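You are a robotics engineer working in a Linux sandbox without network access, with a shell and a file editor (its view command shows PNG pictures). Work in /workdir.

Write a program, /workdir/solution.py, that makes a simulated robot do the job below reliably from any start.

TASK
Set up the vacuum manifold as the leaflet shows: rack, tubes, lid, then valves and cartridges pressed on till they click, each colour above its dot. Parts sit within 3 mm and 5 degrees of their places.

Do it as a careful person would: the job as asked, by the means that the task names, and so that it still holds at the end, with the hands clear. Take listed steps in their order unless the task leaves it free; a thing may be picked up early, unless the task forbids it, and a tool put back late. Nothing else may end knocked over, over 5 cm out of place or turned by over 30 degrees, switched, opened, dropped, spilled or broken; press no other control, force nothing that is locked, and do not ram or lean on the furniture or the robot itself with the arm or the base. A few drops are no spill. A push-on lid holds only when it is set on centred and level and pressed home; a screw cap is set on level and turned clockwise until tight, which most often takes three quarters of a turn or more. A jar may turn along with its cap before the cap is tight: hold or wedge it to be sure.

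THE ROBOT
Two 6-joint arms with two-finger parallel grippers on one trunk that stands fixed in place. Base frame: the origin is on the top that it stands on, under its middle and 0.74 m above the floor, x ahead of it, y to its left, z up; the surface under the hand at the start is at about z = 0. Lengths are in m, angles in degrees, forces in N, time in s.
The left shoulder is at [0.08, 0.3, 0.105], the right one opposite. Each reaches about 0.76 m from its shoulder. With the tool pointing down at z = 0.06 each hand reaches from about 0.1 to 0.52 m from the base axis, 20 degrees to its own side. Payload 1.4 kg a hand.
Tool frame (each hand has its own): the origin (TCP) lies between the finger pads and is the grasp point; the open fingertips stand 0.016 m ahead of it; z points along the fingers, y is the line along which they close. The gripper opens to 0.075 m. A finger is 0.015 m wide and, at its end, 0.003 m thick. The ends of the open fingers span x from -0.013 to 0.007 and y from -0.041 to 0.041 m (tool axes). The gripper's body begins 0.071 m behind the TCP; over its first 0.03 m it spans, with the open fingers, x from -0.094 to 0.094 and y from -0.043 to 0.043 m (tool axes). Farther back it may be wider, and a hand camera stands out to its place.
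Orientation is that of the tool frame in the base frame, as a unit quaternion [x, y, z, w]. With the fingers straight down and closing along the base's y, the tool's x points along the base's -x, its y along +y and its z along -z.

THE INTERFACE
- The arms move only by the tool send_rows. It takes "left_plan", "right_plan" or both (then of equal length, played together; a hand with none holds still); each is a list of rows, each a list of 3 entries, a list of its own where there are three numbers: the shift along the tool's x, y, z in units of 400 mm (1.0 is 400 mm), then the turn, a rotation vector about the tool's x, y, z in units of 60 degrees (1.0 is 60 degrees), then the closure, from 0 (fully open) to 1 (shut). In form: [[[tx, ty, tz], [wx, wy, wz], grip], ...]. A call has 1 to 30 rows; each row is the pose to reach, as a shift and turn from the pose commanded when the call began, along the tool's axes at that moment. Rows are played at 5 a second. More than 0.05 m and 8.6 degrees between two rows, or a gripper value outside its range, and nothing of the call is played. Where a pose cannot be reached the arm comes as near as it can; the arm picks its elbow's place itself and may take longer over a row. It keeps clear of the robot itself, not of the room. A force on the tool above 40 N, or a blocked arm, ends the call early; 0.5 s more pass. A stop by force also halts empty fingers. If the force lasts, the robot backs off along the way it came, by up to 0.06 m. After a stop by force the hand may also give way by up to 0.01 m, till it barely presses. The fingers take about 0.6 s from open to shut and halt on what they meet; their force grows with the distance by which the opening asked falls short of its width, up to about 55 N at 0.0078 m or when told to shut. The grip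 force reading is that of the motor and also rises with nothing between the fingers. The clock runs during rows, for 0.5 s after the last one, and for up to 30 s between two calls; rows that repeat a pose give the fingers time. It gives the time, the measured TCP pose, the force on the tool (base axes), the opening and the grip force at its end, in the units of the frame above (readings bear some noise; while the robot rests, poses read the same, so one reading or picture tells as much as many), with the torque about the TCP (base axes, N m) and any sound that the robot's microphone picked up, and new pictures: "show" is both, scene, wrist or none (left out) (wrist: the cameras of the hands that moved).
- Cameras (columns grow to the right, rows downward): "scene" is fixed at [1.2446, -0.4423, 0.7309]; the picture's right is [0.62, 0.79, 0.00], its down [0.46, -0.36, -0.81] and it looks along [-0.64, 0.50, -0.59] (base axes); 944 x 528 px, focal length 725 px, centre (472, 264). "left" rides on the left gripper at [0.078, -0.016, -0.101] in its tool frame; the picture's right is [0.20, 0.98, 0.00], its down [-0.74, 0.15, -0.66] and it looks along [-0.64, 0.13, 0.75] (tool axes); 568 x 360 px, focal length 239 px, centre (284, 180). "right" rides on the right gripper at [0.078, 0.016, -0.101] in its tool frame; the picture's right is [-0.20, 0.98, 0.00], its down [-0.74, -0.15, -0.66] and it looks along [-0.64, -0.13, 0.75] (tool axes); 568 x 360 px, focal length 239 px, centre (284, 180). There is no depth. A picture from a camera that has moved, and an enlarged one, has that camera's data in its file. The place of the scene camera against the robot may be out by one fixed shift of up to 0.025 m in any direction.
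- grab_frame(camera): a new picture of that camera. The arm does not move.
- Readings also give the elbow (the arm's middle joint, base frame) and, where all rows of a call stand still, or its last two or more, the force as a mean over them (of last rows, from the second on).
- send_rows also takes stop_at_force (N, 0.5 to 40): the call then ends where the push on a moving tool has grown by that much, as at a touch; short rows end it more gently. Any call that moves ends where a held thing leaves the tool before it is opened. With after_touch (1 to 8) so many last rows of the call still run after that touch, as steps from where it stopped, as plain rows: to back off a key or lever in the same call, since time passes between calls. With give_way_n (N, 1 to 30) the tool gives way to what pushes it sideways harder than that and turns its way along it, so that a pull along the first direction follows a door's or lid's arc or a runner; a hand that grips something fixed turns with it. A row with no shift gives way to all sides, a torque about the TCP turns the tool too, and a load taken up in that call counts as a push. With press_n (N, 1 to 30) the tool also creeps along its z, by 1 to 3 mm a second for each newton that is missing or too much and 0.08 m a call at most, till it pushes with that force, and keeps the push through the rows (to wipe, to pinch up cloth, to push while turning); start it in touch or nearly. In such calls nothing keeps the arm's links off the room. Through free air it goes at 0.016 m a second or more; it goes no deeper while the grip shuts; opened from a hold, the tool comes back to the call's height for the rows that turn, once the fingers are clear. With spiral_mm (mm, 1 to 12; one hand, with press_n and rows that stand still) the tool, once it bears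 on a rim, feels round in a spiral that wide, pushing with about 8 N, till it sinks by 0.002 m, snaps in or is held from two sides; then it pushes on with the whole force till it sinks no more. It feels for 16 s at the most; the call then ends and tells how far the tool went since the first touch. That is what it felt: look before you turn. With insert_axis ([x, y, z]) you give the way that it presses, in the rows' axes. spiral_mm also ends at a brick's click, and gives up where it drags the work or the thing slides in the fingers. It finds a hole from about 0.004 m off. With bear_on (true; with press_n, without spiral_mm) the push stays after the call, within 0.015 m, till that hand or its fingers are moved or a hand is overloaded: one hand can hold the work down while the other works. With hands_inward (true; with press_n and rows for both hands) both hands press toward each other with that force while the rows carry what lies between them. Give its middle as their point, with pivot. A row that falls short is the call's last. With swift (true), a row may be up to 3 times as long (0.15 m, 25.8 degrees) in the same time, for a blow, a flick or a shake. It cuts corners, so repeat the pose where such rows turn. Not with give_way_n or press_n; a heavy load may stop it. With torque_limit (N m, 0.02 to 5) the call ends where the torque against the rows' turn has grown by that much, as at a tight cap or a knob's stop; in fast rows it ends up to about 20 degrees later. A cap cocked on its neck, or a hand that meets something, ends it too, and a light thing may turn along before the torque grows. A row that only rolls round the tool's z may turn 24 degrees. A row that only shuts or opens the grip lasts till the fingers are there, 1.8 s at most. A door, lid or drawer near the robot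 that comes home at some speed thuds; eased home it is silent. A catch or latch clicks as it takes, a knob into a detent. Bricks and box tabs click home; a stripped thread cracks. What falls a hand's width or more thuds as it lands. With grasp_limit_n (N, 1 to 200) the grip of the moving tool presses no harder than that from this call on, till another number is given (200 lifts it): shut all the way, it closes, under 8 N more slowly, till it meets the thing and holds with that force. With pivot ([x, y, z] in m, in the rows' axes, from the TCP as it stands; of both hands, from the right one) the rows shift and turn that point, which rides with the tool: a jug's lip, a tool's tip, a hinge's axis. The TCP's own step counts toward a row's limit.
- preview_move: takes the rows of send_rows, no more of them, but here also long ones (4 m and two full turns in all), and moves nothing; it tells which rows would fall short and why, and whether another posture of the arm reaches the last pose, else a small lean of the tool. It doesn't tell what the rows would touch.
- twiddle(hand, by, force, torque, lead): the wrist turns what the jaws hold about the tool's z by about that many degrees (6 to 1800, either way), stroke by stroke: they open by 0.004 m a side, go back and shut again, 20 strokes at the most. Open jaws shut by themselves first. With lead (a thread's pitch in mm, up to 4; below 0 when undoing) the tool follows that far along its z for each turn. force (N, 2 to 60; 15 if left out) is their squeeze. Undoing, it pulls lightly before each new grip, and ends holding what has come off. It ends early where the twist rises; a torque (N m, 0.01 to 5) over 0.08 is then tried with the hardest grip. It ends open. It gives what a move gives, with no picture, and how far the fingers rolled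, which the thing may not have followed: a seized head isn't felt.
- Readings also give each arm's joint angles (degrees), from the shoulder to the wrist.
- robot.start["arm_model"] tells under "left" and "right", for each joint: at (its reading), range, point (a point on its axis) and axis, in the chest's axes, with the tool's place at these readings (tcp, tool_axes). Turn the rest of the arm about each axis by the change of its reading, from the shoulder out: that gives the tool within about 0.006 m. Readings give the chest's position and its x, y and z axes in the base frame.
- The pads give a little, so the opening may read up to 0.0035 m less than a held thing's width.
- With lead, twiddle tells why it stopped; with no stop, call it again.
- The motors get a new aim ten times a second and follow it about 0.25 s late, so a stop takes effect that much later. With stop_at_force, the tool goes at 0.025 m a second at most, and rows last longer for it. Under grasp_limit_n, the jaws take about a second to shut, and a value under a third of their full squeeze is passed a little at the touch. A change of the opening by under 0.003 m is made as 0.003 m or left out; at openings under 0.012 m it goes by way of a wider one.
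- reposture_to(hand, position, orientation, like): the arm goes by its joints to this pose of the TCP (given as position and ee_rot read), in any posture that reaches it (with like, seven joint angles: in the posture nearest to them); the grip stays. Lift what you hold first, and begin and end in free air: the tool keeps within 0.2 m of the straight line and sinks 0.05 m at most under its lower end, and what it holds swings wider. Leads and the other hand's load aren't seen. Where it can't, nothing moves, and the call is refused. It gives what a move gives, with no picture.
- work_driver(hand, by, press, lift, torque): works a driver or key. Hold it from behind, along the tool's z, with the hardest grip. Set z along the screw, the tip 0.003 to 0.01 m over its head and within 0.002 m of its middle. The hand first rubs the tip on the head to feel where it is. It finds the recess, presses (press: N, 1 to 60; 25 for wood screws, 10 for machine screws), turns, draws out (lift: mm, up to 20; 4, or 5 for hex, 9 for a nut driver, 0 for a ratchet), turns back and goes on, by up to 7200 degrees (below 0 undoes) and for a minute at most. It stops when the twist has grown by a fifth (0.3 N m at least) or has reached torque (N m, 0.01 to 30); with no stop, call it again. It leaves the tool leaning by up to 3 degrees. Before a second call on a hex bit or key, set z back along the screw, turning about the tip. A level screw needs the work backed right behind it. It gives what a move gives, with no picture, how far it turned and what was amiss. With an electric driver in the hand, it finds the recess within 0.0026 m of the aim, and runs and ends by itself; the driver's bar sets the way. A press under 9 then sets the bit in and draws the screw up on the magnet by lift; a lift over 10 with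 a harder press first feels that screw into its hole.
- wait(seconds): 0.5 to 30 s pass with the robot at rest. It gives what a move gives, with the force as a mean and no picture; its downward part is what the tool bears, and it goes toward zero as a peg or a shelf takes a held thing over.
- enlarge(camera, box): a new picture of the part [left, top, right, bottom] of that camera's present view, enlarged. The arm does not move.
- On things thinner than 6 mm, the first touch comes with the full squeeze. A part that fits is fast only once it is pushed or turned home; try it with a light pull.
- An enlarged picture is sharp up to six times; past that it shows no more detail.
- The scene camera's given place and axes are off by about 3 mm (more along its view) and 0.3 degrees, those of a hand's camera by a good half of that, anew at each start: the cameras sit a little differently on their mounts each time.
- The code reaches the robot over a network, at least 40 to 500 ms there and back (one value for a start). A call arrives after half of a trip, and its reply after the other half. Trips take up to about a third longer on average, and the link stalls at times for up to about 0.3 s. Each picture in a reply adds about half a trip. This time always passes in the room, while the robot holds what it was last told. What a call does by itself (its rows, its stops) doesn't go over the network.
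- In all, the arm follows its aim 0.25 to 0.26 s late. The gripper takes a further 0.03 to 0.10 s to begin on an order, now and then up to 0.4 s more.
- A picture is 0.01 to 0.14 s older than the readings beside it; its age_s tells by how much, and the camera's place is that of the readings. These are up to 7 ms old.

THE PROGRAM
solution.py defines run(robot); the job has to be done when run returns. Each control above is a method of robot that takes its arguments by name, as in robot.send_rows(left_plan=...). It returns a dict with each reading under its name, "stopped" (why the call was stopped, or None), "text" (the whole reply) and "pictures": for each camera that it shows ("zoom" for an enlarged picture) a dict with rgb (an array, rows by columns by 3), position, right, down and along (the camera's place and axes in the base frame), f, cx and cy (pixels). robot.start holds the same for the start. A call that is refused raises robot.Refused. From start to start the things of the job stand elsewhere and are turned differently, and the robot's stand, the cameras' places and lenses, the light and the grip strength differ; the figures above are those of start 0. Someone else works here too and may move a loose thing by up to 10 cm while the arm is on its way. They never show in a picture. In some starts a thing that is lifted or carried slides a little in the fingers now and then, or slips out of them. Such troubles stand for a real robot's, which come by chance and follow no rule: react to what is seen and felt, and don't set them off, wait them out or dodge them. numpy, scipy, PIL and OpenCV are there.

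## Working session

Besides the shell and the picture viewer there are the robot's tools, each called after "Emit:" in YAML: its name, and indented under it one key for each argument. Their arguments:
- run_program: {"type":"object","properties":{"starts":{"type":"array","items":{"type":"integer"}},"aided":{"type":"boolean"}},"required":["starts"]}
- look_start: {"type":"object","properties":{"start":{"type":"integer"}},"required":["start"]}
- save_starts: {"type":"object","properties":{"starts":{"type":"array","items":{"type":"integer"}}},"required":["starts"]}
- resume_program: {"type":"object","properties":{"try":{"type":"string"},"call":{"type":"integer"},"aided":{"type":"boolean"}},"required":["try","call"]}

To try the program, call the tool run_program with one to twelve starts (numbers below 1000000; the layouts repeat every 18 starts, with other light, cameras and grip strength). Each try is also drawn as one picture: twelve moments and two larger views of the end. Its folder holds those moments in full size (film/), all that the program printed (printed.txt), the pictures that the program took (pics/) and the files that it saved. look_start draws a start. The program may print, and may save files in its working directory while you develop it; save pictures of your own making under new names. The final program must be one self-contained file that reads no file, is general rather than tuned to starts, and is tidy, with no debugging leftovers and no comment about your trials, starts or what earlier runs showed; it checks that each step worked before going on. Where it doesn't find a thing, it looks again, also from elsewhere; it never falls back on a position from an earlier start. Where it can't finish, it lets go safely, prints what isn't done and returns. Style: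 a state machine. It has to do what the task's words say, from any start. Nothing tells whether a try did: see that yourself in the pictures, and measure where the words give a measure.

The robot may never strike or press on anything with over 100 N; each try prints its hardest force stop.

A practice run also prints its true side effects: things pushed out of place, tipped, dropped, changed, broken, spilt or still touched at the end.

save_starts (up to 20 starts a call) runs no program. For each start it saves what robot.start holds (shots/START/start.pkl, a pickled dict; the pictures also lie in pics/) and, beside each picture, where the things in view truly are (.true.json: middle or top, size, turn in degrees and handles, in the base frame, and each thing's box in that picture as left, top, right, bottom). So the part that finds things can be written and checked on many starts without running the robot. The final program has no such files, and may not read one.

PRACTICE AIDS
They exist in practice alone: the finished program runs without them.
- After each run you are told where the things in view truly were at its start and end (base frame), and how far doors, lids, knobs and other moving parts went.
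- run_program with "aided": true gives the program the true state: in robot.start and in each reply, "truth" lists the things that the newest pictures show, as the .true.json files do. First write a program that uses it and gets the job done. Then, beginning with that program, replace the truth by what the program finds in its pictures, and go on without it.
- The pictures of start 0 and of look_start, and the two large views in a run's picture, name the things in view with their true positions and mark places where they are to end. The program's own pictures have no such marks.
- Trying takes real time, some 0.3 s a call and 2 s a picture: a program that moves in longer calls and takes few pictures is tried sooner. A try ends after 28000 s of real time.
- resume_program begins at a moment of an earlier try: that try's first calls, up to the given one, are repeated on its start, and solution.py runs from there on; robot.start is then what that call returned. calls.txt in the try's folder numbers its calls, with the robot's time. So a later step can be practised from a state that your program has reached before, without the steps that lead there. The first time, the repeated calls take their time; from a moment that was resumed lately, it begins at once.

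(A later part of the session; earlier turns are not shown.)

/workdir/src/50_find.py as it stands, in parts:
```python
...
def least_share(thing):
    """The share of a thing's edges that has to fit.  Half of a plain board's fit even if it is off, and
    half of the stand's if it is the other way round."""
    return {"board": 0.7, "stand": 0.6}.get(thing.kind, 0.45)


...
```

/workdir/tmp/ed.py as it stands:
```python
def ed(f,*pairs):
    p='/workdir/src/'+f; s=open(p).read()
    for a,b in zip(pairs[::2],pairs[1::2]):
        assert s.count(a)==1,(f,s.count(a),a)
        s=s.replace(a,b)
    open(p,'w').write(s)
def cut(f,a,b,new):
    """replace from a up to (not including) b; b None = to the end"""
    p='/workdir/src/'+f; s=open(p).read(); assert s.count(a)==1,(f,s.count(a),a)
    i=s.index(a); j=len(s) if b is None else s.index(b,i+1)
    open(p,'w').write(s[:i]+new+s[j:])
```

```bash
cd /workdir; cat src/50_find.py
```

```text
# ---------------------------------------------------------------------------------------------
# Finding things, and keeping track of them
# ---------------------------------------------------------------------------------------------

WORK_AREA = np.array([[-0.05, -0.33], [0.85, 0.42]])
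NEARBY, ANYWHERE = 0.14, 2.0
SURE = 150.0
RESTING = spread((0.25, 0.25, 0.02), (0.01, 0.01, 0.12))
GRIPPED = spread(0.15, 0.3)
SLIDING = spread((2, 0, 2), (0, 4, 0))
SWINGING = spread((3, 0, 3), (0, 30, 0))
SEATED = {"rack": spread((1.2, 1.2, 0.3), (0.1, 0.1, 0.6)), "lid": spread((1, 1, 0.6), (0.2, 0.1, 0.5)),
          "tube": spread((0.8, 0.8, 0.3), 0.8), "valve": spread((0.2, 0.2, 0.7), 0.5),
          "cartridge": spread((0.4, 0.4, 0.7), 0.8)}
STEADY_LEANS = {"tube": (0.0, 90 * DEG), "valve": (0.0, 90 * DEG, np.pi), "cartridge": (0.0, 87.3 * DEG)}
TIPPED_OVER = {"rack": 108 * DEG, "lid": 153 * DEG}


def in_work_area(points):
    return ((points[..., :2] > WORK_AREA[0]) & (points[..., :2] < WORK_AREA[1])).all(-1)


def over_tank(tank, points):
    return (np.abs(carry(inverse(tank.pose()), points)[..., :2]) < (0.1, 0.045)).all(-1)


def distances(shapes, points, within=0.05):
    """Distance from each point to the bench or the nearest hard solid; exact only up to `within`."""
    every = points.reshape(-1, 3)
    out = np.minimum(every[:, 2], within)
    low, high = every.min(0) - within, every.max(0) + within
    for _, pose, solids in shapes:
        hard = [solid for solid in solids if solid.hard]
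        centres, reaches = carry(pose, np.array([s.centre for s in hard])), np.array([[s.reach] for s in hard])
        close = ((centres + reaches > low) & (centres - reaches < high)).all(1)
        if close.any():
            local = carry(inverse(pose), every)
            for solid in itertools.compress(hard, close):
                near = np.flatnonzero(norm(local - solid.centre) < solid.reach + out)
                out[near] = np.minimum(out[near], solid.distance(local[near]))
    return out.reshape(points.shape[:-1])


def climb(merit, pose, axes, covariance, rounds=6, count=140):
    """Improves a pose by drawing twists (in the given axes) ever closer around the best ones."""
    mean = np.zeros(6)
    for left in range(rounds, 0, -1):
        twists = RANDOM.multivariate_normal(mean, covariance, count, method="eigh", check_valid="ignore")
        twists[0] = mean
        elite = twists[np.argsort(-merit(axes @ nudge(twists) @ inverse(axes) @ pose, left / rounds))[:count // 10]]
        mean, covariance = elite[:count // 30].mean(0), np.cov(elite.T) + 0.12 * covariance
    best = axes @ nudge(mean) @ inverse(axes) @ pose
    return merit(best[None], 0.0)[0], best


def seat_on(world, thing, colour=None):
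    """The thing that a thing belongs on, and its pose there."""
    if thing.kind == "rack":
        return world.tank, shift(z=TANK_FLOOR)
    if thing.kind == "lid":
        return world.tank, shift(z=TANK_RIM - LID_SEAT)
    colour = colour or thing.colour
    if thing.kind == "tube":
        facing = np.sign(world.rack.pose()[:3, 0] @ world.tank.pose()[:3, 0])
        return world.rack, shift(facing * PORT_X[colour], 0, RACK_FLOOR)
    if thing.kind == "valve":
        return world.lid, shift(PORT_X[colour], 0, LID_TOP - TIP)
    return world.parts["valve", colour], shift(z=LENGTH["valve"] - TIP)


def sockets(world, thing):
    """Each known place that is made to take a thing, as its holder and the thing's pose there."""
    seats = []
    if thing.colour:
        depth = RAIL_TOP["valve"] - TIP if thing.kind == "valve" else BOARD_TOP
        seats += [(world.stand, seat) for seat in shift(SLOT_X, SLOT_Y[thing.kind], depth)]
        seats += [seat_on(world, thing, colour) for colour in COLOURS]
    elif thing.kind in ("rack", "lid"):
        seats += [(world.tank, seat_on(world, thing)[1] @ turn(2, yaw)) for yaw in (0, np.pi)]
    return [(holder, holder.pose() @ seat) for holder, seat in seats if holder.known and lean_of(holder.pose()) < 0.2]


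def freedom(thing, pose):
    """How far a pose from a search may be off, in the base's axes."""
    if thing.kind in ("rack", "lid"):
        return spread((3, 3, 1.5), (1.2, 1.2, 2)) if lean_of(pose) < 9 * DEG else spread(3.5, 3.5)
    if not thing.colour:
        return spread(thing.reach / MM / 30 * np.array([1, 1, 0]), (0, 0, 2))
    if np.abs(lean_of(pose) - np.array(STEADY_LEANS[thing.kind])).min() < 1.2 * DEG:
        return spread((1.5, 1.5, 0), (0, 0, 6 * np.sin(lean_of(pose))))
    return spread(1.5, (4, 4, 6))


def suppose(thing, parent, pose):
    """Puts a thing where a search suggests."""
    if parent is thing.world.bench:
        thing.put(pose, 1.5 * freedom(thing, pose) + spread(0.15, 0.4 if thing.colour else 0.02))
    elif isinstance(parent, Thing):
        thing.put(pose, SEATED[thing.kind], parent, pose)
    else:
        thing.put(pose, SLIDING + GRIPPED, parent, parent.pose())
    for member in set(thing.family()) - {thing}:
        member.loosen(SEATED[member.kind])


class Finder:
    """Searches the present views for things that the model lacks."""

    def __init__(self, world, views):
        self.world, self.views = world, views
        self.backdrops = [Backdrop(view, world.shapes(view.camera)) for view in views]

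    def evidence(self, thing, poses, blur_mm=0.0, count=Aspects.COUNT):
        """Sums for, against and at best (first axis), over plain and coloured points (second axis)."""
        sums = np.zeros((3, 2, len(poses)))
        for backdrop in self.backdrops:
            for part in np.array_split(np.arange(len(poses)), len(poses) * count // 40000 + 1):
                *terms, coloured = backdrop.weigh(thing, poses[part], blur_mm, count)
                sums[:, :, part] += [[(term * ~coloured).sum(1), (term * coloured).sum(1)] for term in terms]
        return sums

    def support(self, thing, poses, blur_mm=0.0, count=Aspects.COUNT):
        """By how much the thing would explain the views better, and by how much it could at best."""
        pro, against, shown = self.evidence(thing, poses, blur_mm, count)
        gain = pro - against
        if thing.kind in ("cartridge", "lid"):
            return np.minimum(gain.sum(0), 0.15 * gain.sum(0) + 4 * gain.min(0)), shown.sum(0)
        return gain.sum(0), shown.sum(0)

    def unrest(self, thing, poses, coarseness=0.0):
        """A penalty for poses in which a thing would float, or sink into something."""
        skin = thinned(thing.skin, 45) if thing.colour else np.vstack([thinned(thing.skin, 120), thing.corners])
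        points = carry(poses, skin)
        gaps = distances(self.world.still_shapes([thing]), points, 0.02) / MM
        if not thing.colour:
            afloat = np.minimum(gaps, (points[..., 2] - BOARD_TOP) / MM).min(1)
            return np.maximum(np.maximum(afloat, -gaps.min(1)) - 2 - 3 * coarseness, 0) * 0.08
        upper = skin[:, 2] > thing.centre[2] + 4 * MM
        higher_end = np.maximum(gaps[:, upper].min(1), gaps[:, ~upper].min(1))
        afloat = np.where(np.abs(poses[:, 2, 2]) > 0.95, gaps.min(1), higher_end)
        return (np.maximum(afloat - 1.5, 0) + np.maximum(-gaps.min(1) - 1.5, 0)) * 0.08

    def large_seeds(self, thing):
        insets = ((0.8, 0.35), (0.2, -0.15)) if thing.kind == "leaflet" else ((0.2, 0.1), (-0.05, -0.03))
        low, high = WORK_AREA + insets
        span = {"rack": np.pi, "board": np.pi / 2, "leaflet": np.pi / 3}.get(thing.kind, 2 * np.pi)
        x, y, yaw = grid(np.arange(low[0], high[0], 0.02), np.arange(low[1], high[1], 0.02),
                         np.arange(-span / 2, span / 2, 15 * DEG))
        seeds, tank = flat(x, y, BOARD_TOP / 2 if thing.kind in ("rack", "lid") else 0.0, yaw), self.world.tank
        if thing.kind == "lid" and tank.known:
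            seeds[over_tank(tank, seeds[:, :3, 3]), 2, 3] = TANK_RIM - LID_SEAT
        return seeds

    def fallen_seeds(self, thing, count=50000):
        """Poses around a thing's last one, on the bench or on the tank's rim, tipped over or at any other lean."""
        heading, spin = RANDOM.uniform(0, 2 * np.pi, (2, count))
        x, y = RANDOM.normal(thing.middle()[:2], 60 * MM, (count, 2)).T
        leans = turn(1, np.pi * RANDOM.random(count)) @ turn(2, spin)
        leans[::3] = turn(0, TIPPED_OVER[thing.kind])
        poses = flat(x, y, 0.0, heading) @ leans @ shift(*-thing.centre)
        on_rim = over_tank(self.world.tank, carry(poses, thing.centre)) & (RANDOM.random(count) < 0.5)
        ground = on_rim * (TANK_RIM - RANDOM.uniform(0, 1.5 * LID_SEAT, count))
        return shift(z=ground - carry(poses, thing.corners)[..., 2].min(1)) @ poses

    def part_seeds(self, thing, count=1500):
        """Standing and lying poses that put a part's coloured band on pixels that nothing explains."""
        paint, seeds = PAINT[thing.colour], [np.zeros((0, 4, 4))]
        for backdrop in self.backdrops:
            view, behind = backdrop.view, backdrop.points()
            explained = ndimage.binary_dilation((backdrop.paint == paint).reshape(-1, backdrop.rows)).ravel()
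            row, column = np.nonzero(view.classes(1)[..., paint::VEILED].max(-1) > 150)
            cell = backdrop.cell(column, row)
            veiled = backdrop.classes()[cell] >= VEILED
            free = ~explained[cell] & ~np.isin(backdrop.paint[cell], (PAINT["unknown"], PAINT["hand"], PAINT["paper"]))
            free &= (veiled | (view.classes(1)[row, column, paint] > 150)) & (backdrop.rays[cell, 2] < -0.2)
            if free.sum() < 6:
                continue
            pick = RANDOM.choice(np.flatnonzero(free), count)
            rays = view.rays(np.column_stack([column[pick], row[pick]]))
            leans = RANDOM.choice(STEADY_LEANS[thing.kind][thing.kind == "cartridge":], count)
            propped = RANDOM.random(count) < (0.25 if thing.kind == "valve" else 0.5)
            leans[propped] = RANDOM.normal(80, 35 if thing.parent else 15, propped.sum()) * DEG
            poses = turn(2, RANDOM.uniform(0, 2 * np.pi, count)) @ turn(1, leans)
            ground = np.choose(RANDOM.integers(3, size=count), [0, BOARD_TOP, behind[cell[pick], 2]])
            band = carry(poses, thing.solids[0].centre)
            height = ground - carry(poses, thing.skin)[..., 2].min(1) + band[:, 2]
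            eye = view.pose[:3, 3]
            poses[:, :3, 3] = eye + rays * ((height - eye[2]) / rays[:, 2])[:, None] - band
            seeds.append(poses[in_work_area(poses[:, :3, 3])])
        return np.concatenate(seeds)

    def levelled(self, thing, pose):
        """A part that nearly lies flat, laid flat on what is under it."""
        lying, middle = STEADY_LEANS[thing.kind][1], carry(pose, thing.centre)
        if abs(lean_of(pose) - lying) * thing.reach > 4 * MM:
            return pose
        level = flat(*middle, np.arctan2(pose[1, 2], pose[0, 2])) @ turn(1, lying) @ shift(*-thing.centre)
        drops = carry(level, thing.skin)[:, 2].min() - np.array([0, BOARD_TOP])
        level = shift(z=-drops[np.abs(drops).argmin()]) @ level
        sunk = distances(self.world.still_shapes([thing]), carry(level, thing.skin)).min() < -1.5 * MM
        return pose if sunk or np.abs(drops).min() > 5 * MM else level

    def candidates(self, thing, radius, loose):
        """The best places of a thing within a radius of its last one, as (merit, parent, pose), the best first."""
        blur_mm, last, held = 3 if thing.colour else 10, thing.pose(), self.world.in_hand(thing)

        def near(poses):
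            moves = carry(poses, thing.centre) - carry(last, thing.centre)
            return norm(moves[..., :2]) < (radius if thing.parent else ANYWHERE)

        def merit(poses, coarseness):
            count = Aspects.COUNT if thing.kind == "board" else 120
            gains, bests = self.support(thing, poses, 0.6 * blur_mm * coarseness ** 2, count)
            if thing.kind == "tube":
                pale, shown = np.sum([backdrop.paleness(poses) for backdrop in self.backdrops], 0)
                gains *= 0.55 + 0.75 * (pale + 0.1) / (shown + 0.4)
            if held:
                slips = twist_of(inverse(thing.parent.pose()) @ poses @ inverse(thing.local)) / (SLIDING + GRIPPED)
                return gains - 0.2 * bests - 0.03 * norm(slips)
            return gains - 0.2 * bests - self.unrest(thing, poses, coarseness)

        def steadiness(pose):
            return 0.78 if thing.colour and freedom(thing, pose).all() else 1

        def improve(pose):
            return climb(merit, pose, shift(*carry(pose, thing.centre)), np.diag((2.2 * freedom(thing, pose)) ** 2))

        def best_from(seeds, first=()):
            seeds = seeds[near(seeds)]
            if len(seeds):
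                seeds = seeds[np.argsort(-self.support(thing, seeds, blur_mm, 45)[0])[:500]]
                seeds = seeds[np.argsort(-merit(seeds, 1.0))]
            seeds = np.array([*first, *seeds])
            tips = thing.centre + np.outer((-thing.reach, thing.reach), UP if thing.colour else (1, 0, 0))
            for _ in range(5):
                if not len(seeds):
                    break
                value, pose = improve(seeds[0])
                if thing.colour and freedom(thing, seeds[0]).all():
                    value, pose = improve(self.levelled(thing, pose))
                yield value * steadiness(pose), self.world.bench, pose
                ends = carry(seeds, tips)
                seeds = seeds[norm((ends - ends[0]) * (1, 1, 5)).max(1) > 0.7 * thing.reach]

        if held:
            value, pose = max((climb(merit, last, thing.parent.pose(), np.diag(slip ** 2), 8, 300)
                               for slip in (3 * SLIDING, SWINGING)), key=lambda entry: entry[0])
            return [(value, thing.parent, pose)]
        found = []
        for holder, pose in (socket for socket in sockets(self.world, thing) if near(socket[1])):
            (gain,), (shown,) = self.support(thing, pose[None])
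            found.append((1.3 * gain - 0.2 * shown, holder, pose))
        if not loose:
            return sorted(found, key=lambda entry: -entry[0])
        lay_loose = thing.parent is self.world.bench or thing.parent and not thing.colour
        found += best_from(self.part_seeds(thing) if thing.colour else self.large_seeds(thing),
                           [last] if lay_loose else [])
        if thing.kind in ("rack", "lid") and thing.parent and radius == ANYWHERE:
            found += best_from(self.fallen_seeds(thing))
        if thing.kind == "stand":
            value, pose = improve(max(found, key=lambda entry: entry[0])[2] @ turn(2, np.pi))
            found.append((value, self.world.bench, pose))
        if thing.parent is self.world.bench:
            best = max(value for value, _, _ in found)
            if merit(last[None], 0.0)[0] > 0.3 * best:
                found.append((best * steadiness(last) - self.unrest(thing, last[None])[0], thing.parent, last))
        return sorted(found, key=lambda entry: -entry[0])

    def try_out(self, thing, parent, pose):
        """Fits a thing from a pose on.  Gives the filter's result and a merit, which is zero for a poor fit."""
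        suppose(thing, parent, pose)
        reaches = (2.5, 1.5, 1, 1) if thing.colour else (7, 5, 3, 2, 1.5, 1)
        posterior, tally = self.world.fit(self.views, reaches, thing.family())
        (gain,), (shown,) = self.support(thing, thing.pose()[None])
        fitting, count = edge_counts(tally.values(), thing.family())
        if fitting > 0.45 * count + 40 and self.agreement(thing) > 0.5:
            gain = max(gain, 0.21, 0.31 * shown)
        needed = 0.4 * count + 2 if thing.colour else least_share(thing) * count + 15
        good = (fitting > needed or thing.kind == "leaflet") and gain > max(0.2, 0.3 * shown)
        return posterior, gain * (0.5 + fitting / (count + 4)) * good

    def find(self, thing, radius, loose):
        """Puts a thing into the model if it is found in a socket or, with `loose`, anywhere else."""
        world, candidates, merits = self.world, self.candidates(thing, radius, loose), []
        mark, last, last_band = world.mark(), thing.pose(), thing.band()
        for value, parent, pose in candidates[:3]:
            if value > (max(0.04, 0.7 * candidates[0][0]) if merits else -0.2):
                merits.append(self.try_out(thing, parent, pose)[1] * max(value, 0.04))
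                world.rewind(mark)
        thing.known = False
        world.aim(self.views)
        if max(merits, default=0) > 0:
            world.accept(self.try_out(thing, *candidates[np.argmax(merits)][1:])[0])
            axis = 2 if thing.colour else 0
            facing, moved = thing.pose()[:3, axis] @ last[:3, axis], norm(thing.band() - last_band)
            thing.sureness *= np.sign(facing) * (abs(facing) > 0.8 and moved < 60 * MM)

    def include(self, thing):
        for backdrop, member in itertools.product(self.backdrops, thing.family()):
            backdrop.add(member.pose(), member.solids)

    def agreement(self, thing):
        """The share of a known thing that has its colours in the views; near one if little of it shows."""
        pro, _, shown = self.evidence(thing, thing.pose()[None])[:, 1 if thing.colour else 0:, 0].sum(1)
        return (pro + 0.15) / (shown + 0.15)


def edge_counts(tallies, things):
    """How many edges of some things fit, and how many there are."""
    return sum((tally[thing] for tally in tallies for thing in things if thing in tally), np.zeros(2))


def edge_share(tallies, things):
    """The share of edges that fit; a fair one if there are few."""
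    fitting, count = edge_counts(tallies, things)
    return (fitting + 20) / (count + 27)


def least_share(thing):
    """The share of a thing's edges that has to fit.  Half of a plain board's fit even if it is off, and
    half of the stand's if it is the other way round."""
    return {"board": 0.7, "stand": 0.6}.get(thing.kind, 0.45)


def edges_fit(tallies, thing):
    """Whether a thing's edges fit in each view and in all together, by themselves or along with what sits on it."""
    def share(things):
        return min(edge_share(tallies, things), *(edge_share([tally], things) + 0.08 for tally in tallies))

    return max(share([thing]), share(thing.family())) >= least_share(thing)


def both_ways(thing):
    """A thing's pose, and the one with its ends swapped that looks much the same."""
    swap = shift(z=2 * thing.solids[0].centre[2]) @ turn(1, np.pi) if thing.colour else turn(2, np.pi)
    return thing.pose(), thing.pose() @ swap


def likeness(view, others, thing, pose):
    """About how many pixels around a thing have the colours that they would have with it at a pose."""
    steps = np.linspace(-1.3, 1.3, 64) * thing.reach * view.scale(thing.middle())
    pixels = np.rint(view.project(thing.middle()) + np.stack(grid(steps, steps), -1)).astype(int)
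    pixels = pixels[view.inside(pixels)]
    kinds = Hits(others + [(thing, pose, thing.solids)], view.pose[:3, 3], view.rays(pixels)).classes()
    return view.classes()[pixels[:, 1], pixels[:, 0], kinds].sum() / 255 * min(steps[1] - steps[0], 2) ** 2 / 4


def weigh_both_ways(world, views, thing):
    """Adds what the views say about which way round a thing is, and turns it if they speak for that."""
    poses = np.array(both_ways(thing))
    if thing.colour and not -3 < distances(world.still_shapes([thing]), carry(poses[1], thing.skin)).min() / MM < 5:
        return
    for view in (view for view in views if carry(inverse(view.pose), thing.middle())[2] > 0.08):
        others = [shape for shape in world.shapes(view.camera) if shape[0] is not thing]
        if thing.kind == "tube":
            thing.sureness += 70 * Backdrop(view, others).paleness(poses)[0] @ (1, -1)
        else:
            thing.sureness += likeness(view, others, thing, poses[0]) - likeness(view, others, thing, poses[1])
    if thing.sureness < 0:
        thing.put(poses[1], freedom(thing, poses[1]) / 2)
        thing.sureness *= -1


def pull_in(world, views, things):
    """Where a hand's camera seems too far off for matching edges, sets the error states by a coarse search.
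    Tells whether that was so."""
    wanted, anchor, moved = {}, world.bench, False
    for view in views:
        camera, axes = world.cameras[view.camera], shift(*carry(view.pose, 0.25 * UP))
        if camera in wanted or view.camera == "scene":
            wanted.setdefault(camera, inverse(view.pose) @ anchor.pose())
            continue
        backdrop = Backdrop(view, [shape for shape in world.shapes(view.camera) if shape[0] not in things])
        shown = [thing for thing in things if backdrop.weigh(thing, thing.pose()[None])[2].sum() > 0.15]
        covariance = 2 * world.doubt(things[0], camera, axes) + np.diag(spread(2, 0.3) ** 2)

        def merit(moves, coarseness):
            weighed = [backdrop.weigh(thing, moves @ thing.pose(), 12 * coarseness ** 2, 100) for thing in shown]
            twists = twist_of(inverse(axes) @ moves @ axes)
            surprise = (twists @ np.linalg.inv(covariance) * twists).sum(1)
            return sum((pro - against).sum(1) for pro, against, _, _ in weighed) - 0.015 * surprise

        value, move = climb(merit, np.eye(4), axes, covariance, 8, 300)
        better = value > 1.15 * merit(np.eye(4)[None], 0.0)[0] + 0.2
        wanted[camera] = inverse(view.pose) @ (move if better else np.eye(4)) @ anchor.pose()
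        moved |= better
    jacobian = np.vstack([world.relative_jacobian(things[0], camera, np.eye(4)) for camera in wanted])
    noise = np.diag(np.tile(spread(0.2, 0.03) ** 2, len(wanted)))
    gain = world.covariance @ jacobian.T @ np.linalg.inv(jacobian @ world.covariance @ jacobian.T + noise)
    first = inverse(anchor.pose()) @ things[0].pose()
    for _ in range(3):
        moves = np.array([camera.pose() @ seen @ first @ inverse(things[0].pose()) for camera, seen in wanted.items()])
        world.error += gain @ twist_of(moves).ravel()
    return moved


def track(world, views, guess=0.0):
    """Fits the known things to views, but for views from a hand that won't fit at all."""
    landmarks = [thing for thing in world.things() if not world.in_hand(thing) and thing is not world.leaflet]
    fits = []
    for coarse in (False, True):
        world.guess(views, guess)
        if not coarse or landmarks and views and pull_in(world, views, landmarks):
            fits.append((*world.fit(views), world.error.copy()))
    posterior, tally, error = max(fits, key=lambda fit: edge_counts(fit[1].values(), world.things()) @ (1, -0.3))
    world.guess(views, error)
    sound = [view for view in views if view.camera == "scene" or edge_share([tally[view]], landmarks) > 0.4]
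    return (posterior, tally) if sound == views else track(world, sound, guess)


def seek(world, views, radii, plausible):
    """Searches for things, each within its radius; a plausible one that isn't found stays where it was.
    A loose tube shows little but its band, which other parts have too, so it is the last to be looked for."""
    finder, found = Finder(world, views), []
    tubes = [(thing, True) for thing in radii if thing.kind == "tube"]
    for thing, loose in [(thing, thing.kind != "tube") for thing in radii] + tubes:
        rivals = [part for part in world.parts.values() if part.colour == thing.colour and part is not thing]
        if thing.known or (thing, loose) in tubes and not thing.parent and not all(part.known for part in rivals):
            continue
        finder.find(thing, radii[thing], loose)
        if thing.known:
            found.append(thing)
        elif loose and thing in plausible:
            thing.known = all(norm(part.band() - thing.band()) > 12 * MM for part in rivals if part in found)
        if thing.known:
            finder.include(thing)
    return found


def observe(world, views, sought=(), radius=NEARBY):
    """Brings the model up to date with present views.  Sought things are searched for anew, and so is any
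    loose thing that isn't where it was; one that is plainly gone becomes unknown.  Gives the things found."""
    for thing in world.things():
        if world.in_hand(thing):
            thing.loosen(SLIDING / 4, thing.parent.pose())
        elif thing.parent is world.bench:
            thing.loosen(RESTING, shift(*thing.middle()))
    mark, (posterior, tally) = world.mark(), track(world, views)
    finder = Finder(world, list(tally))
    agreement = {thing: finder.agreement(thing) for thing in world.things()}
    mistakable = [part.colour for part in sought if part.kind == "cartridge" and not part.parent]

    def in_doubt(thing):
        if thing.fitted and thing is not world.lid:
            return False
        mistaken = thing.colour in mistakable and thing.parent is world.bench
        return mistaken or agreement[thing] < 0.5 or not edges_fit(tally.values(), thing)

    doubted = [thing for thing in world.things() if thing in sought or in_doubt(thing)]
    for thing in doubted:
        thing.known = False
    world.accept(track(world, list(tally))[0] if doubted else posterior)
    world.aim(views)
    radii = {thing: radius if thing in sought else NEARBY
             for thing in world.everything if thing in sought or thing in doubted}
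    found = seek(world, views, radii, [thing for thing in doubted if agreement[thing] > 0.4 or world.in_hand(thing)])
    if found:
        world.guess(views, world.rewind(mark, found))
        for thing in found:
            suppose(thing, thing.parent, thing.pose())
        world.accept(track(world, views, world.error.copy())[0])
    for thing in world.things():
        if thing.kind in ("tank", "lid", "tube", "valve") and thing.parent is world.bench and thing.sureness < SURE:
            weigh_both_ways(world, views, thing)
    return found
```

```bash
cd /workdir; cat tmp/rg.py; cat tmp/ob.py; cat dev/wrap.py; cat dev/drops.py
```

```text
"""replay looks with sought things; error of found things against truth, relative to the tank/stand"""
from ob import *
from lg import log
import re
NM={'tank':'manifold tank','lid':'manifold lid','rack':'collection rack','stand':'cartridge board','board':'lid board','tube':'collection tube','valve':'flow valve','cartridge':'extraction cartridge'}
def tn(t): return (t.colour+' ' if t.colour else '')+NM.get(t.kind,'x')
for run in sys.argv[1:]:
    L=log(run); ns=sorted(int(re.search(r'o(\d+)\.pkl',f)[1]) for f in glob.glob(rundir(run)+'/snap/o*.pkl')); errs=[]
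    for n in ns:
        w,views,sought=get(run,n)
        if not sought or n<36: continue
        T={}
        for e in L[:n+1]: T.update({t['name']:np.array(t['centre']) for t in e['r'].get('truth') or [] if 'centre' in t})
        was={t:t.known for t in w.everything}
        f=observe(w,views,sought,*w.args); off=w.tank.middle()-T['manifold tank']
        for t in w.everything:
            if t in f and tn(t) in T and not w.in_hand(t):
                e=(t.middle()-off-T[tn(t)])*1000; errs.append(norm(e))
                if norm(e)>4.5: print(' ',run,n,W.show(t),'err',e)
            elif t in sought and t not in f or was[t] and not t.known: print(' ',run,n,t.name,'not found','known' if t.known else 'UNKNOWN')
    print(run,len(errs),'median %.1f'%np.median(errs),flush=True)
import sys; sys.path.insert(0,'/workdir/dev')
from util import *
import wrap as W
def rundir(run): return sorted(glob.glob(f'/workdir/runs/{run.split("_")[0].zfill(3)}_start{run.split("_")[1]}'))[0]
def get(run,n):
    w,src,sought,*a=W.load(f'{rundir(run)}/snap/o{n}.pkl')
    views=[View(c,dict(p,rgb=cv2.imdecode(p['rgb'],1)),b) for c,p,b in src]
    w.args=a
    return w,views,sought
def model(w,v,width=420):
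    k=v.size[0]/width; c,r=np.arange(width)*k,np.arange(int(v.size[1]/k))*k
    h=Hits(w.shapes(v.camera),v.pose[:3,3],v.rays(np.stack(grid(c,r),-1)))
    return np.ascontiguousarray(np.clip(h.colours(),0,255).reshape(len(c),len(r),3).transpose(1,0,2)[...,::-1].astype(np.uint8))
def verbose():
    oc=Finder.candidates
    def cand(self,th,*a):
        c=oc(self,th,*a); print(' cand',th.name,*['%.2f %s %.0f;'%(m,(carry(P,th.centre)*1000).round(),lean_of(P)/DEG) for m,_,P in c[:4]]); return c
    Finder.candidates=cand
if __name__=='__main__':
    ims=[]; flags=[a for a in sys.argv[1:] if a[0]=='-']
    if '-v' in flags: verbose()
    for a in sys.argv[1:]:
        if a[0]=='-': continue
        run,ns=a.split(':')
        for n in ns.split(','):
            w,views,sought=get(run,n); before={t:(t.known,t.middle(),t.local) for t in w.everything}; t0=time.time()
            if '-p' in flags: w.aim(views)
            else: print('found',[t.name for t in observe(w,views,sought,*w.args)],'sure',{t.name:round(t.sureness) for t in w.everything if t.sureness})
            print(run,n,'%.1fs'%(time.time()-t0),[('LOST '+t.name) if not t.known else W.show(t)+(' %s'%W.tw(t.local@inverse(l)) if w.in_hand(t) else '') for t,(k,m,l) in before.items() if (k or t.known) and (k!=t.known or norm(t.middle()-m)>.003 or w.in_hand(t) or t in sought)])
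            if '-q' in flags: continue
            for v in views:
                ims.append(draw(w,v,600/v.size[0]))
                if '-m' in flags: ims.append(model(w,v,600))
    if ims: mont(ims,'/workdir/tmp/m.png',2 if '-m' in flags else 3)
import os; os.environ['OPENBLAS_NUM_THREADS']='1'
import pickle,time,traceback,sys
from rec import Rec
import sol
from sol import *
cv2.setNumThreads(1)
np.set_printoptions(precision=1,suppress=True,linewidth=200)
class Pk(pickle.Pickler):
    def persistent_id(s,o): return 'robot' if isinstance(o,Rec) else None
    def reducer_override(s,o):
        if isinstance(o,Aspects): return Aspects,([],o.centre,o.reach)
        return NotImplemented
class Un(pickle.Unpickler):
    robot=None
    def persistent_load(s,k): return s.robot
def dump(o,f):
    with open(f,'wb') as g: Pk(g).dump(o)
def load(f,robot=None,fresh=True):
    u=Un(open(f,'rb')); u.robot=robot; o=u.load()
    w=o[0].world if isinstance(o[0],Job) else o[0]
    if isinstance(o[0],Job) and not hasattr(o[0],"misses"): o[0].misses=collections.defaultdict(list)
    if fresh:
        for t in w.everything:
            t.solids=SHAPES[t.kind](t.colour); t.aspects=Aspects([(t,np.eye(4),t.solids)],t.centre,t.reach); t.corners=t.skin[ConvexHull(t.skin).vertices]
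        if w.rack.fitted: w.tank.regroup()
    return o
def show(t):
    P=t.pose(); p=t.parent; return '%s@%s %s l%.1f y%.1f'%(t.name,getattr(p,'name','hand' if t.world.in_hand(t) else 'bench'),t.middle()*1000,lean_of(P)/DEG,(np.arctan2(P[1,2],P[0,2]) if t.colour else yaw_of(P))/DEG)
def tw(M): return twist_of(M)/spread(1,1)
class Stop(BaseException): pass
def main(robot,resume=None,stop=None,limit=3600,setbacks=6,setup=None):
    r=Rec(robot); os.makedirs('snap',exist_ok=True); t0=time.time(); n0=0
    sol.print=lambda *a:(r.say('!!',*a),print(*a))
    if resume: job,name=load(f'/workdir/runs/{resume[0]}/snap/s{resume[1]}.pkl',r)
    else: job=Job(r); name='survey'
    if resume and len(resume)>2: name=resume[2]
    if setup: setup(job)
    w=job.world
    ov=Eyes.view
    def view(s,c,p):
        v=ov(s,c,p); v.src=(c,{k:(cv2.imencode('.png',np.asarray(x),[cv2.IMWRITE_PNG_COMPRESSION,1])[1] if k=='rgb' else x) for k,x in p.items()},PAINT_RGB[1]/np.median(s.bench_colours[c] or [PAINT_RGB[1]],0)); return v
    Eyes.view=view
    ob=sol.observe
    def observe(w,views,sought=(),*a):
        dump((w,[v.src for v in views],list(sought),*a),f'snap/o{r.n}.pkl'); t=time.process_time()
        before={t:(t.known,t.middle(),t.local) for t in w.everything}; hands={h:w.hands[h].pose() for h in SIDES}
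        out=ob(w,views,sought,*a); s=''
        for th,(k,m,l) in before.items():
            if k and not th.known: s+=' LOST '+th.name+';'
            elif th.known and w.in_hand(th): s+=' inhand %s;'%tw(th.local@inverse(l))
            elif th.known and (not k or norm(th.middle()-m)>0.003) and r.n>14: s+=' '+show(th)+';'
        h=job.arm.hand if job.arm else 'left'
        r.say('  look %.1fs'%(time.process_time()-t),h,'hand',(w.hands[h].pose()-hands[h])[:3,3]*1000,s); return out
    sol.observe=observe
    os_=Arm.settle
    def settle(s,*a,**k):
        n=r.n; m=os_(s,*a,**k); r.say('  settle %.1f in %d'%(m,r.n-n)); return m
    Arm.settle=settle
    op=Arm.press
    def press(s,F,*a):
        op(s,F,*a); r.say('  press',F,'height %.1f'%(job.height_over_seat()*1000))
    Arm.press=press
    def wrapstate(nm,f):
        def g(self):
            if not os.path.exists(f'snap/s{r.n}.pkl'): dump((job,nm),f'snap/s{r.n}.pkl')
            th=job.thing; s=''
            if th and nm in('insert','set_on','press','release','back_out'): s='off %s'%tw(inverse(job.seat_pose())@th.pose())
            if th and nm=='grasp':
                G=inverse(job.stance.pose)@job.stance.tool; s='%s %s slant %.0f at %s open %.0f cost %.1f q %s'%(show(th),job.arm.hand,np.arctan2(-G[2,0],-G[2,2])/DEG,G[:3,3]*1000,job.stance.opening*1000,job.stance.cost,(w.joints_for(job.arm.hand,job.stance.tool)/DEG).round())
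            if nm=='push_out': s='%s %s stroke %s cost %.1f'%(show(th),job.arm.hand,job.stance.stroke*1000,job.stance.cost)
            if nm=='carry': s='w %.1f'%(job.arm.opening()*1000)
            r.say(nm.upper(),th.name if th and nm=='reach' else '',s,'(real %.0f cpu %.0f)'%(time.time()-t0,time.process_time()) if nm=='choose' else '')
            if (stop and stop(job,nm)) or time.time()-t0>limit or (nm=='recover' and job.count('dev',t0)>setbacks) or os.path.exists('/workdir/STOP'): raise Stop()
            return f(self)
        return g
    names=list(vars(Job)); 
    for nm in names[names.index('survey'):names.index('leave')+1]: setattr(Job,nm,wrapstate(nm,getattr(Job,nm)))
    try: job.run(getattr(job,name))
    except Stop: r.say('stopped by dev')
    except Exception: r.say(traceback.format_exc()); print('CRASH')
    r.say('END',[t.name for t in w.everything if t.fitted],'real %.0f cpu %.0f'%(time.time()-t0,time.process_time()))
    dump((job,'end'),'snap/end.pkl')
"""staged drops, for practising the recovery"""
import os,re,numpy as np, sol
def setup(job,plans=None):
    r=job.robot; m=re.search(r'start(\d+)',os.getcwd()); n=int(m[1]) if m else os.getpid(); rnd=np.random.default_rng(n)
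    plan=[dict(rack=[1,1],lid=[1],cartridge=[0,1]),dict(tube=[0,1,0,1],lid=[1],valve=[0,0,1]),dict(rack=[1],valve=[1,0,0,1],cartridge=[1,0,0,1])][n%3]
    if plans: plan={k:list(v) for k,v in plans[n%len(plans)].items()}
    r.say('drop plan',n,plan); armed=[]
    ot=sol.Arm.travel_to
    def travel_to(s,goal):
        h=s.held()
        if h and job.errand.tipped_over: plan[h.kind]=[]
        if h and s is job.arm and plan.get(h.kind) and plan[h.kind].pop(0): armed.append(s)
        try: return ot(s,goal)
        finally: armed.clear()
    sol.Arm.travel_to=travel_to
    send=r.send_rows
    def send_rows(**kw):
        if not armed: return send(**kw)
        s=armed.pop(); key=s.hand+'_plan'; rows=kw[key]; k=int(rnd.uniform(.3,.92)*(len(rows)-3))
        g=1-(s.opening()+.012)/.075
        send(**{key:[[a,b,c if i<k else g] for i,(a,b,c) in enumerate(rows[:k+3])]})
        out=send(**{key:[[[0,0,0],[0,0,0],g]]*2+[[[0,0,0],[0,0,0],1]]*2}); r.say('STAGED DROP',s.held().name,'row',k,'of',len(rows))
        out['stopped']='stopped (staged): the held thing left the tool'; return out
    r.send_rows=send_rows
```

```bash
cd /workdir/tmp; python3 - <<'E'
from ed import *
ed('50_find.py','''        needed = 0.4 * count + 2 if thing.colour else least_share(thing) * count + 15
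''','''        needed = least_share(thing) * count + 15
        if thing.colour:
            needed = (0.2 if gain > 0.7 * shown + 0.1 else 0.4) * count + 2
''')
E
cd ..; python3 build.py; cd tmp; python3 ob.py -v 21_64:254; ls ../runs/021_start64/snap | tr '\n' ' '
```

```text
 cand yellow tube -3.79 [364.  80.  58.] 0; -4.12 [608.  -1.  67.] 0; -4.73 [260.  80.  58.] 0; -4.94 [520.  -1.  67.] 0;
 cand yellow tube 2.85 [255. 165.   8.] 90; 1.56 [263. 159.  16.] 90; 1.04 [288. 231.   8.] 90; 1.01 [282. 233.   8.] 90;
found ['yellow tube'] sure {'tank': 168, 'lid': 167, 'yellow tube': 103, 'green tube': 154, 'red valve': 152, 'yellow valve': 164}
21_64 254 4.7s ['yellow tube@bench [253.7 164.5   7.8] l89.9 y59.8']
end.pkl o100.pkl o106.pkl o113.pkl o124.pkl o132.pkl o142.pkl o147.pkl o15.pkl o162.pkl o166.pkl o174.pkl o184.pkl o195.pkl o206.pkl o214.pkl o226.pkl o23.pkl o234.pkl o240.pkl o254.pkl o261.pkl o268.pkl o271.pkl o282.pkl o29.pkl o290.pkl o301.pkl o309.pkl o316.pkl o323.pkl o332.pkl o341.pkl o348.pkl o35.pkl o44.pkl o49.pkl o5.pkl o63.pkl o69.pkl o73.pkl o84.pkl o9.pkl o91.pkl s0.pkl s100.pkl s103.pkl s106.pkl s113.pkl s118.pkl s120.pkl s133.pkl s136.pkl s139.pkl s142.pkl s147.pkl s15.pkl s151.pkl s153.pkl s162.pkl s166.pkl s169.pkl s174.pkl s180.pkl s182.pkl s188.pkl s195.pkl s199.pkl s201.pkl s215.pkl s220.pkl s223.pkl s226.pkl s23.pkl s234.pkl s240.pkl s243.pkl s245.pkl s254.pkl s261.pkl s268.pkl s271.pkl s274.pkl s278.pkl s29.pkl s291.pkl s295.pkl s298.pkl s301.pkl s309.pkl s316.pkl s323.pkl s332.pkl s341.pkl s348.pkl s35.pkl s44.pkl s49.pkl s53.pkl s55.pkl s63.pkl s69.pkl s73.pkl s77.pkl s79.pkl s9.pkl s95.pkl 
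```

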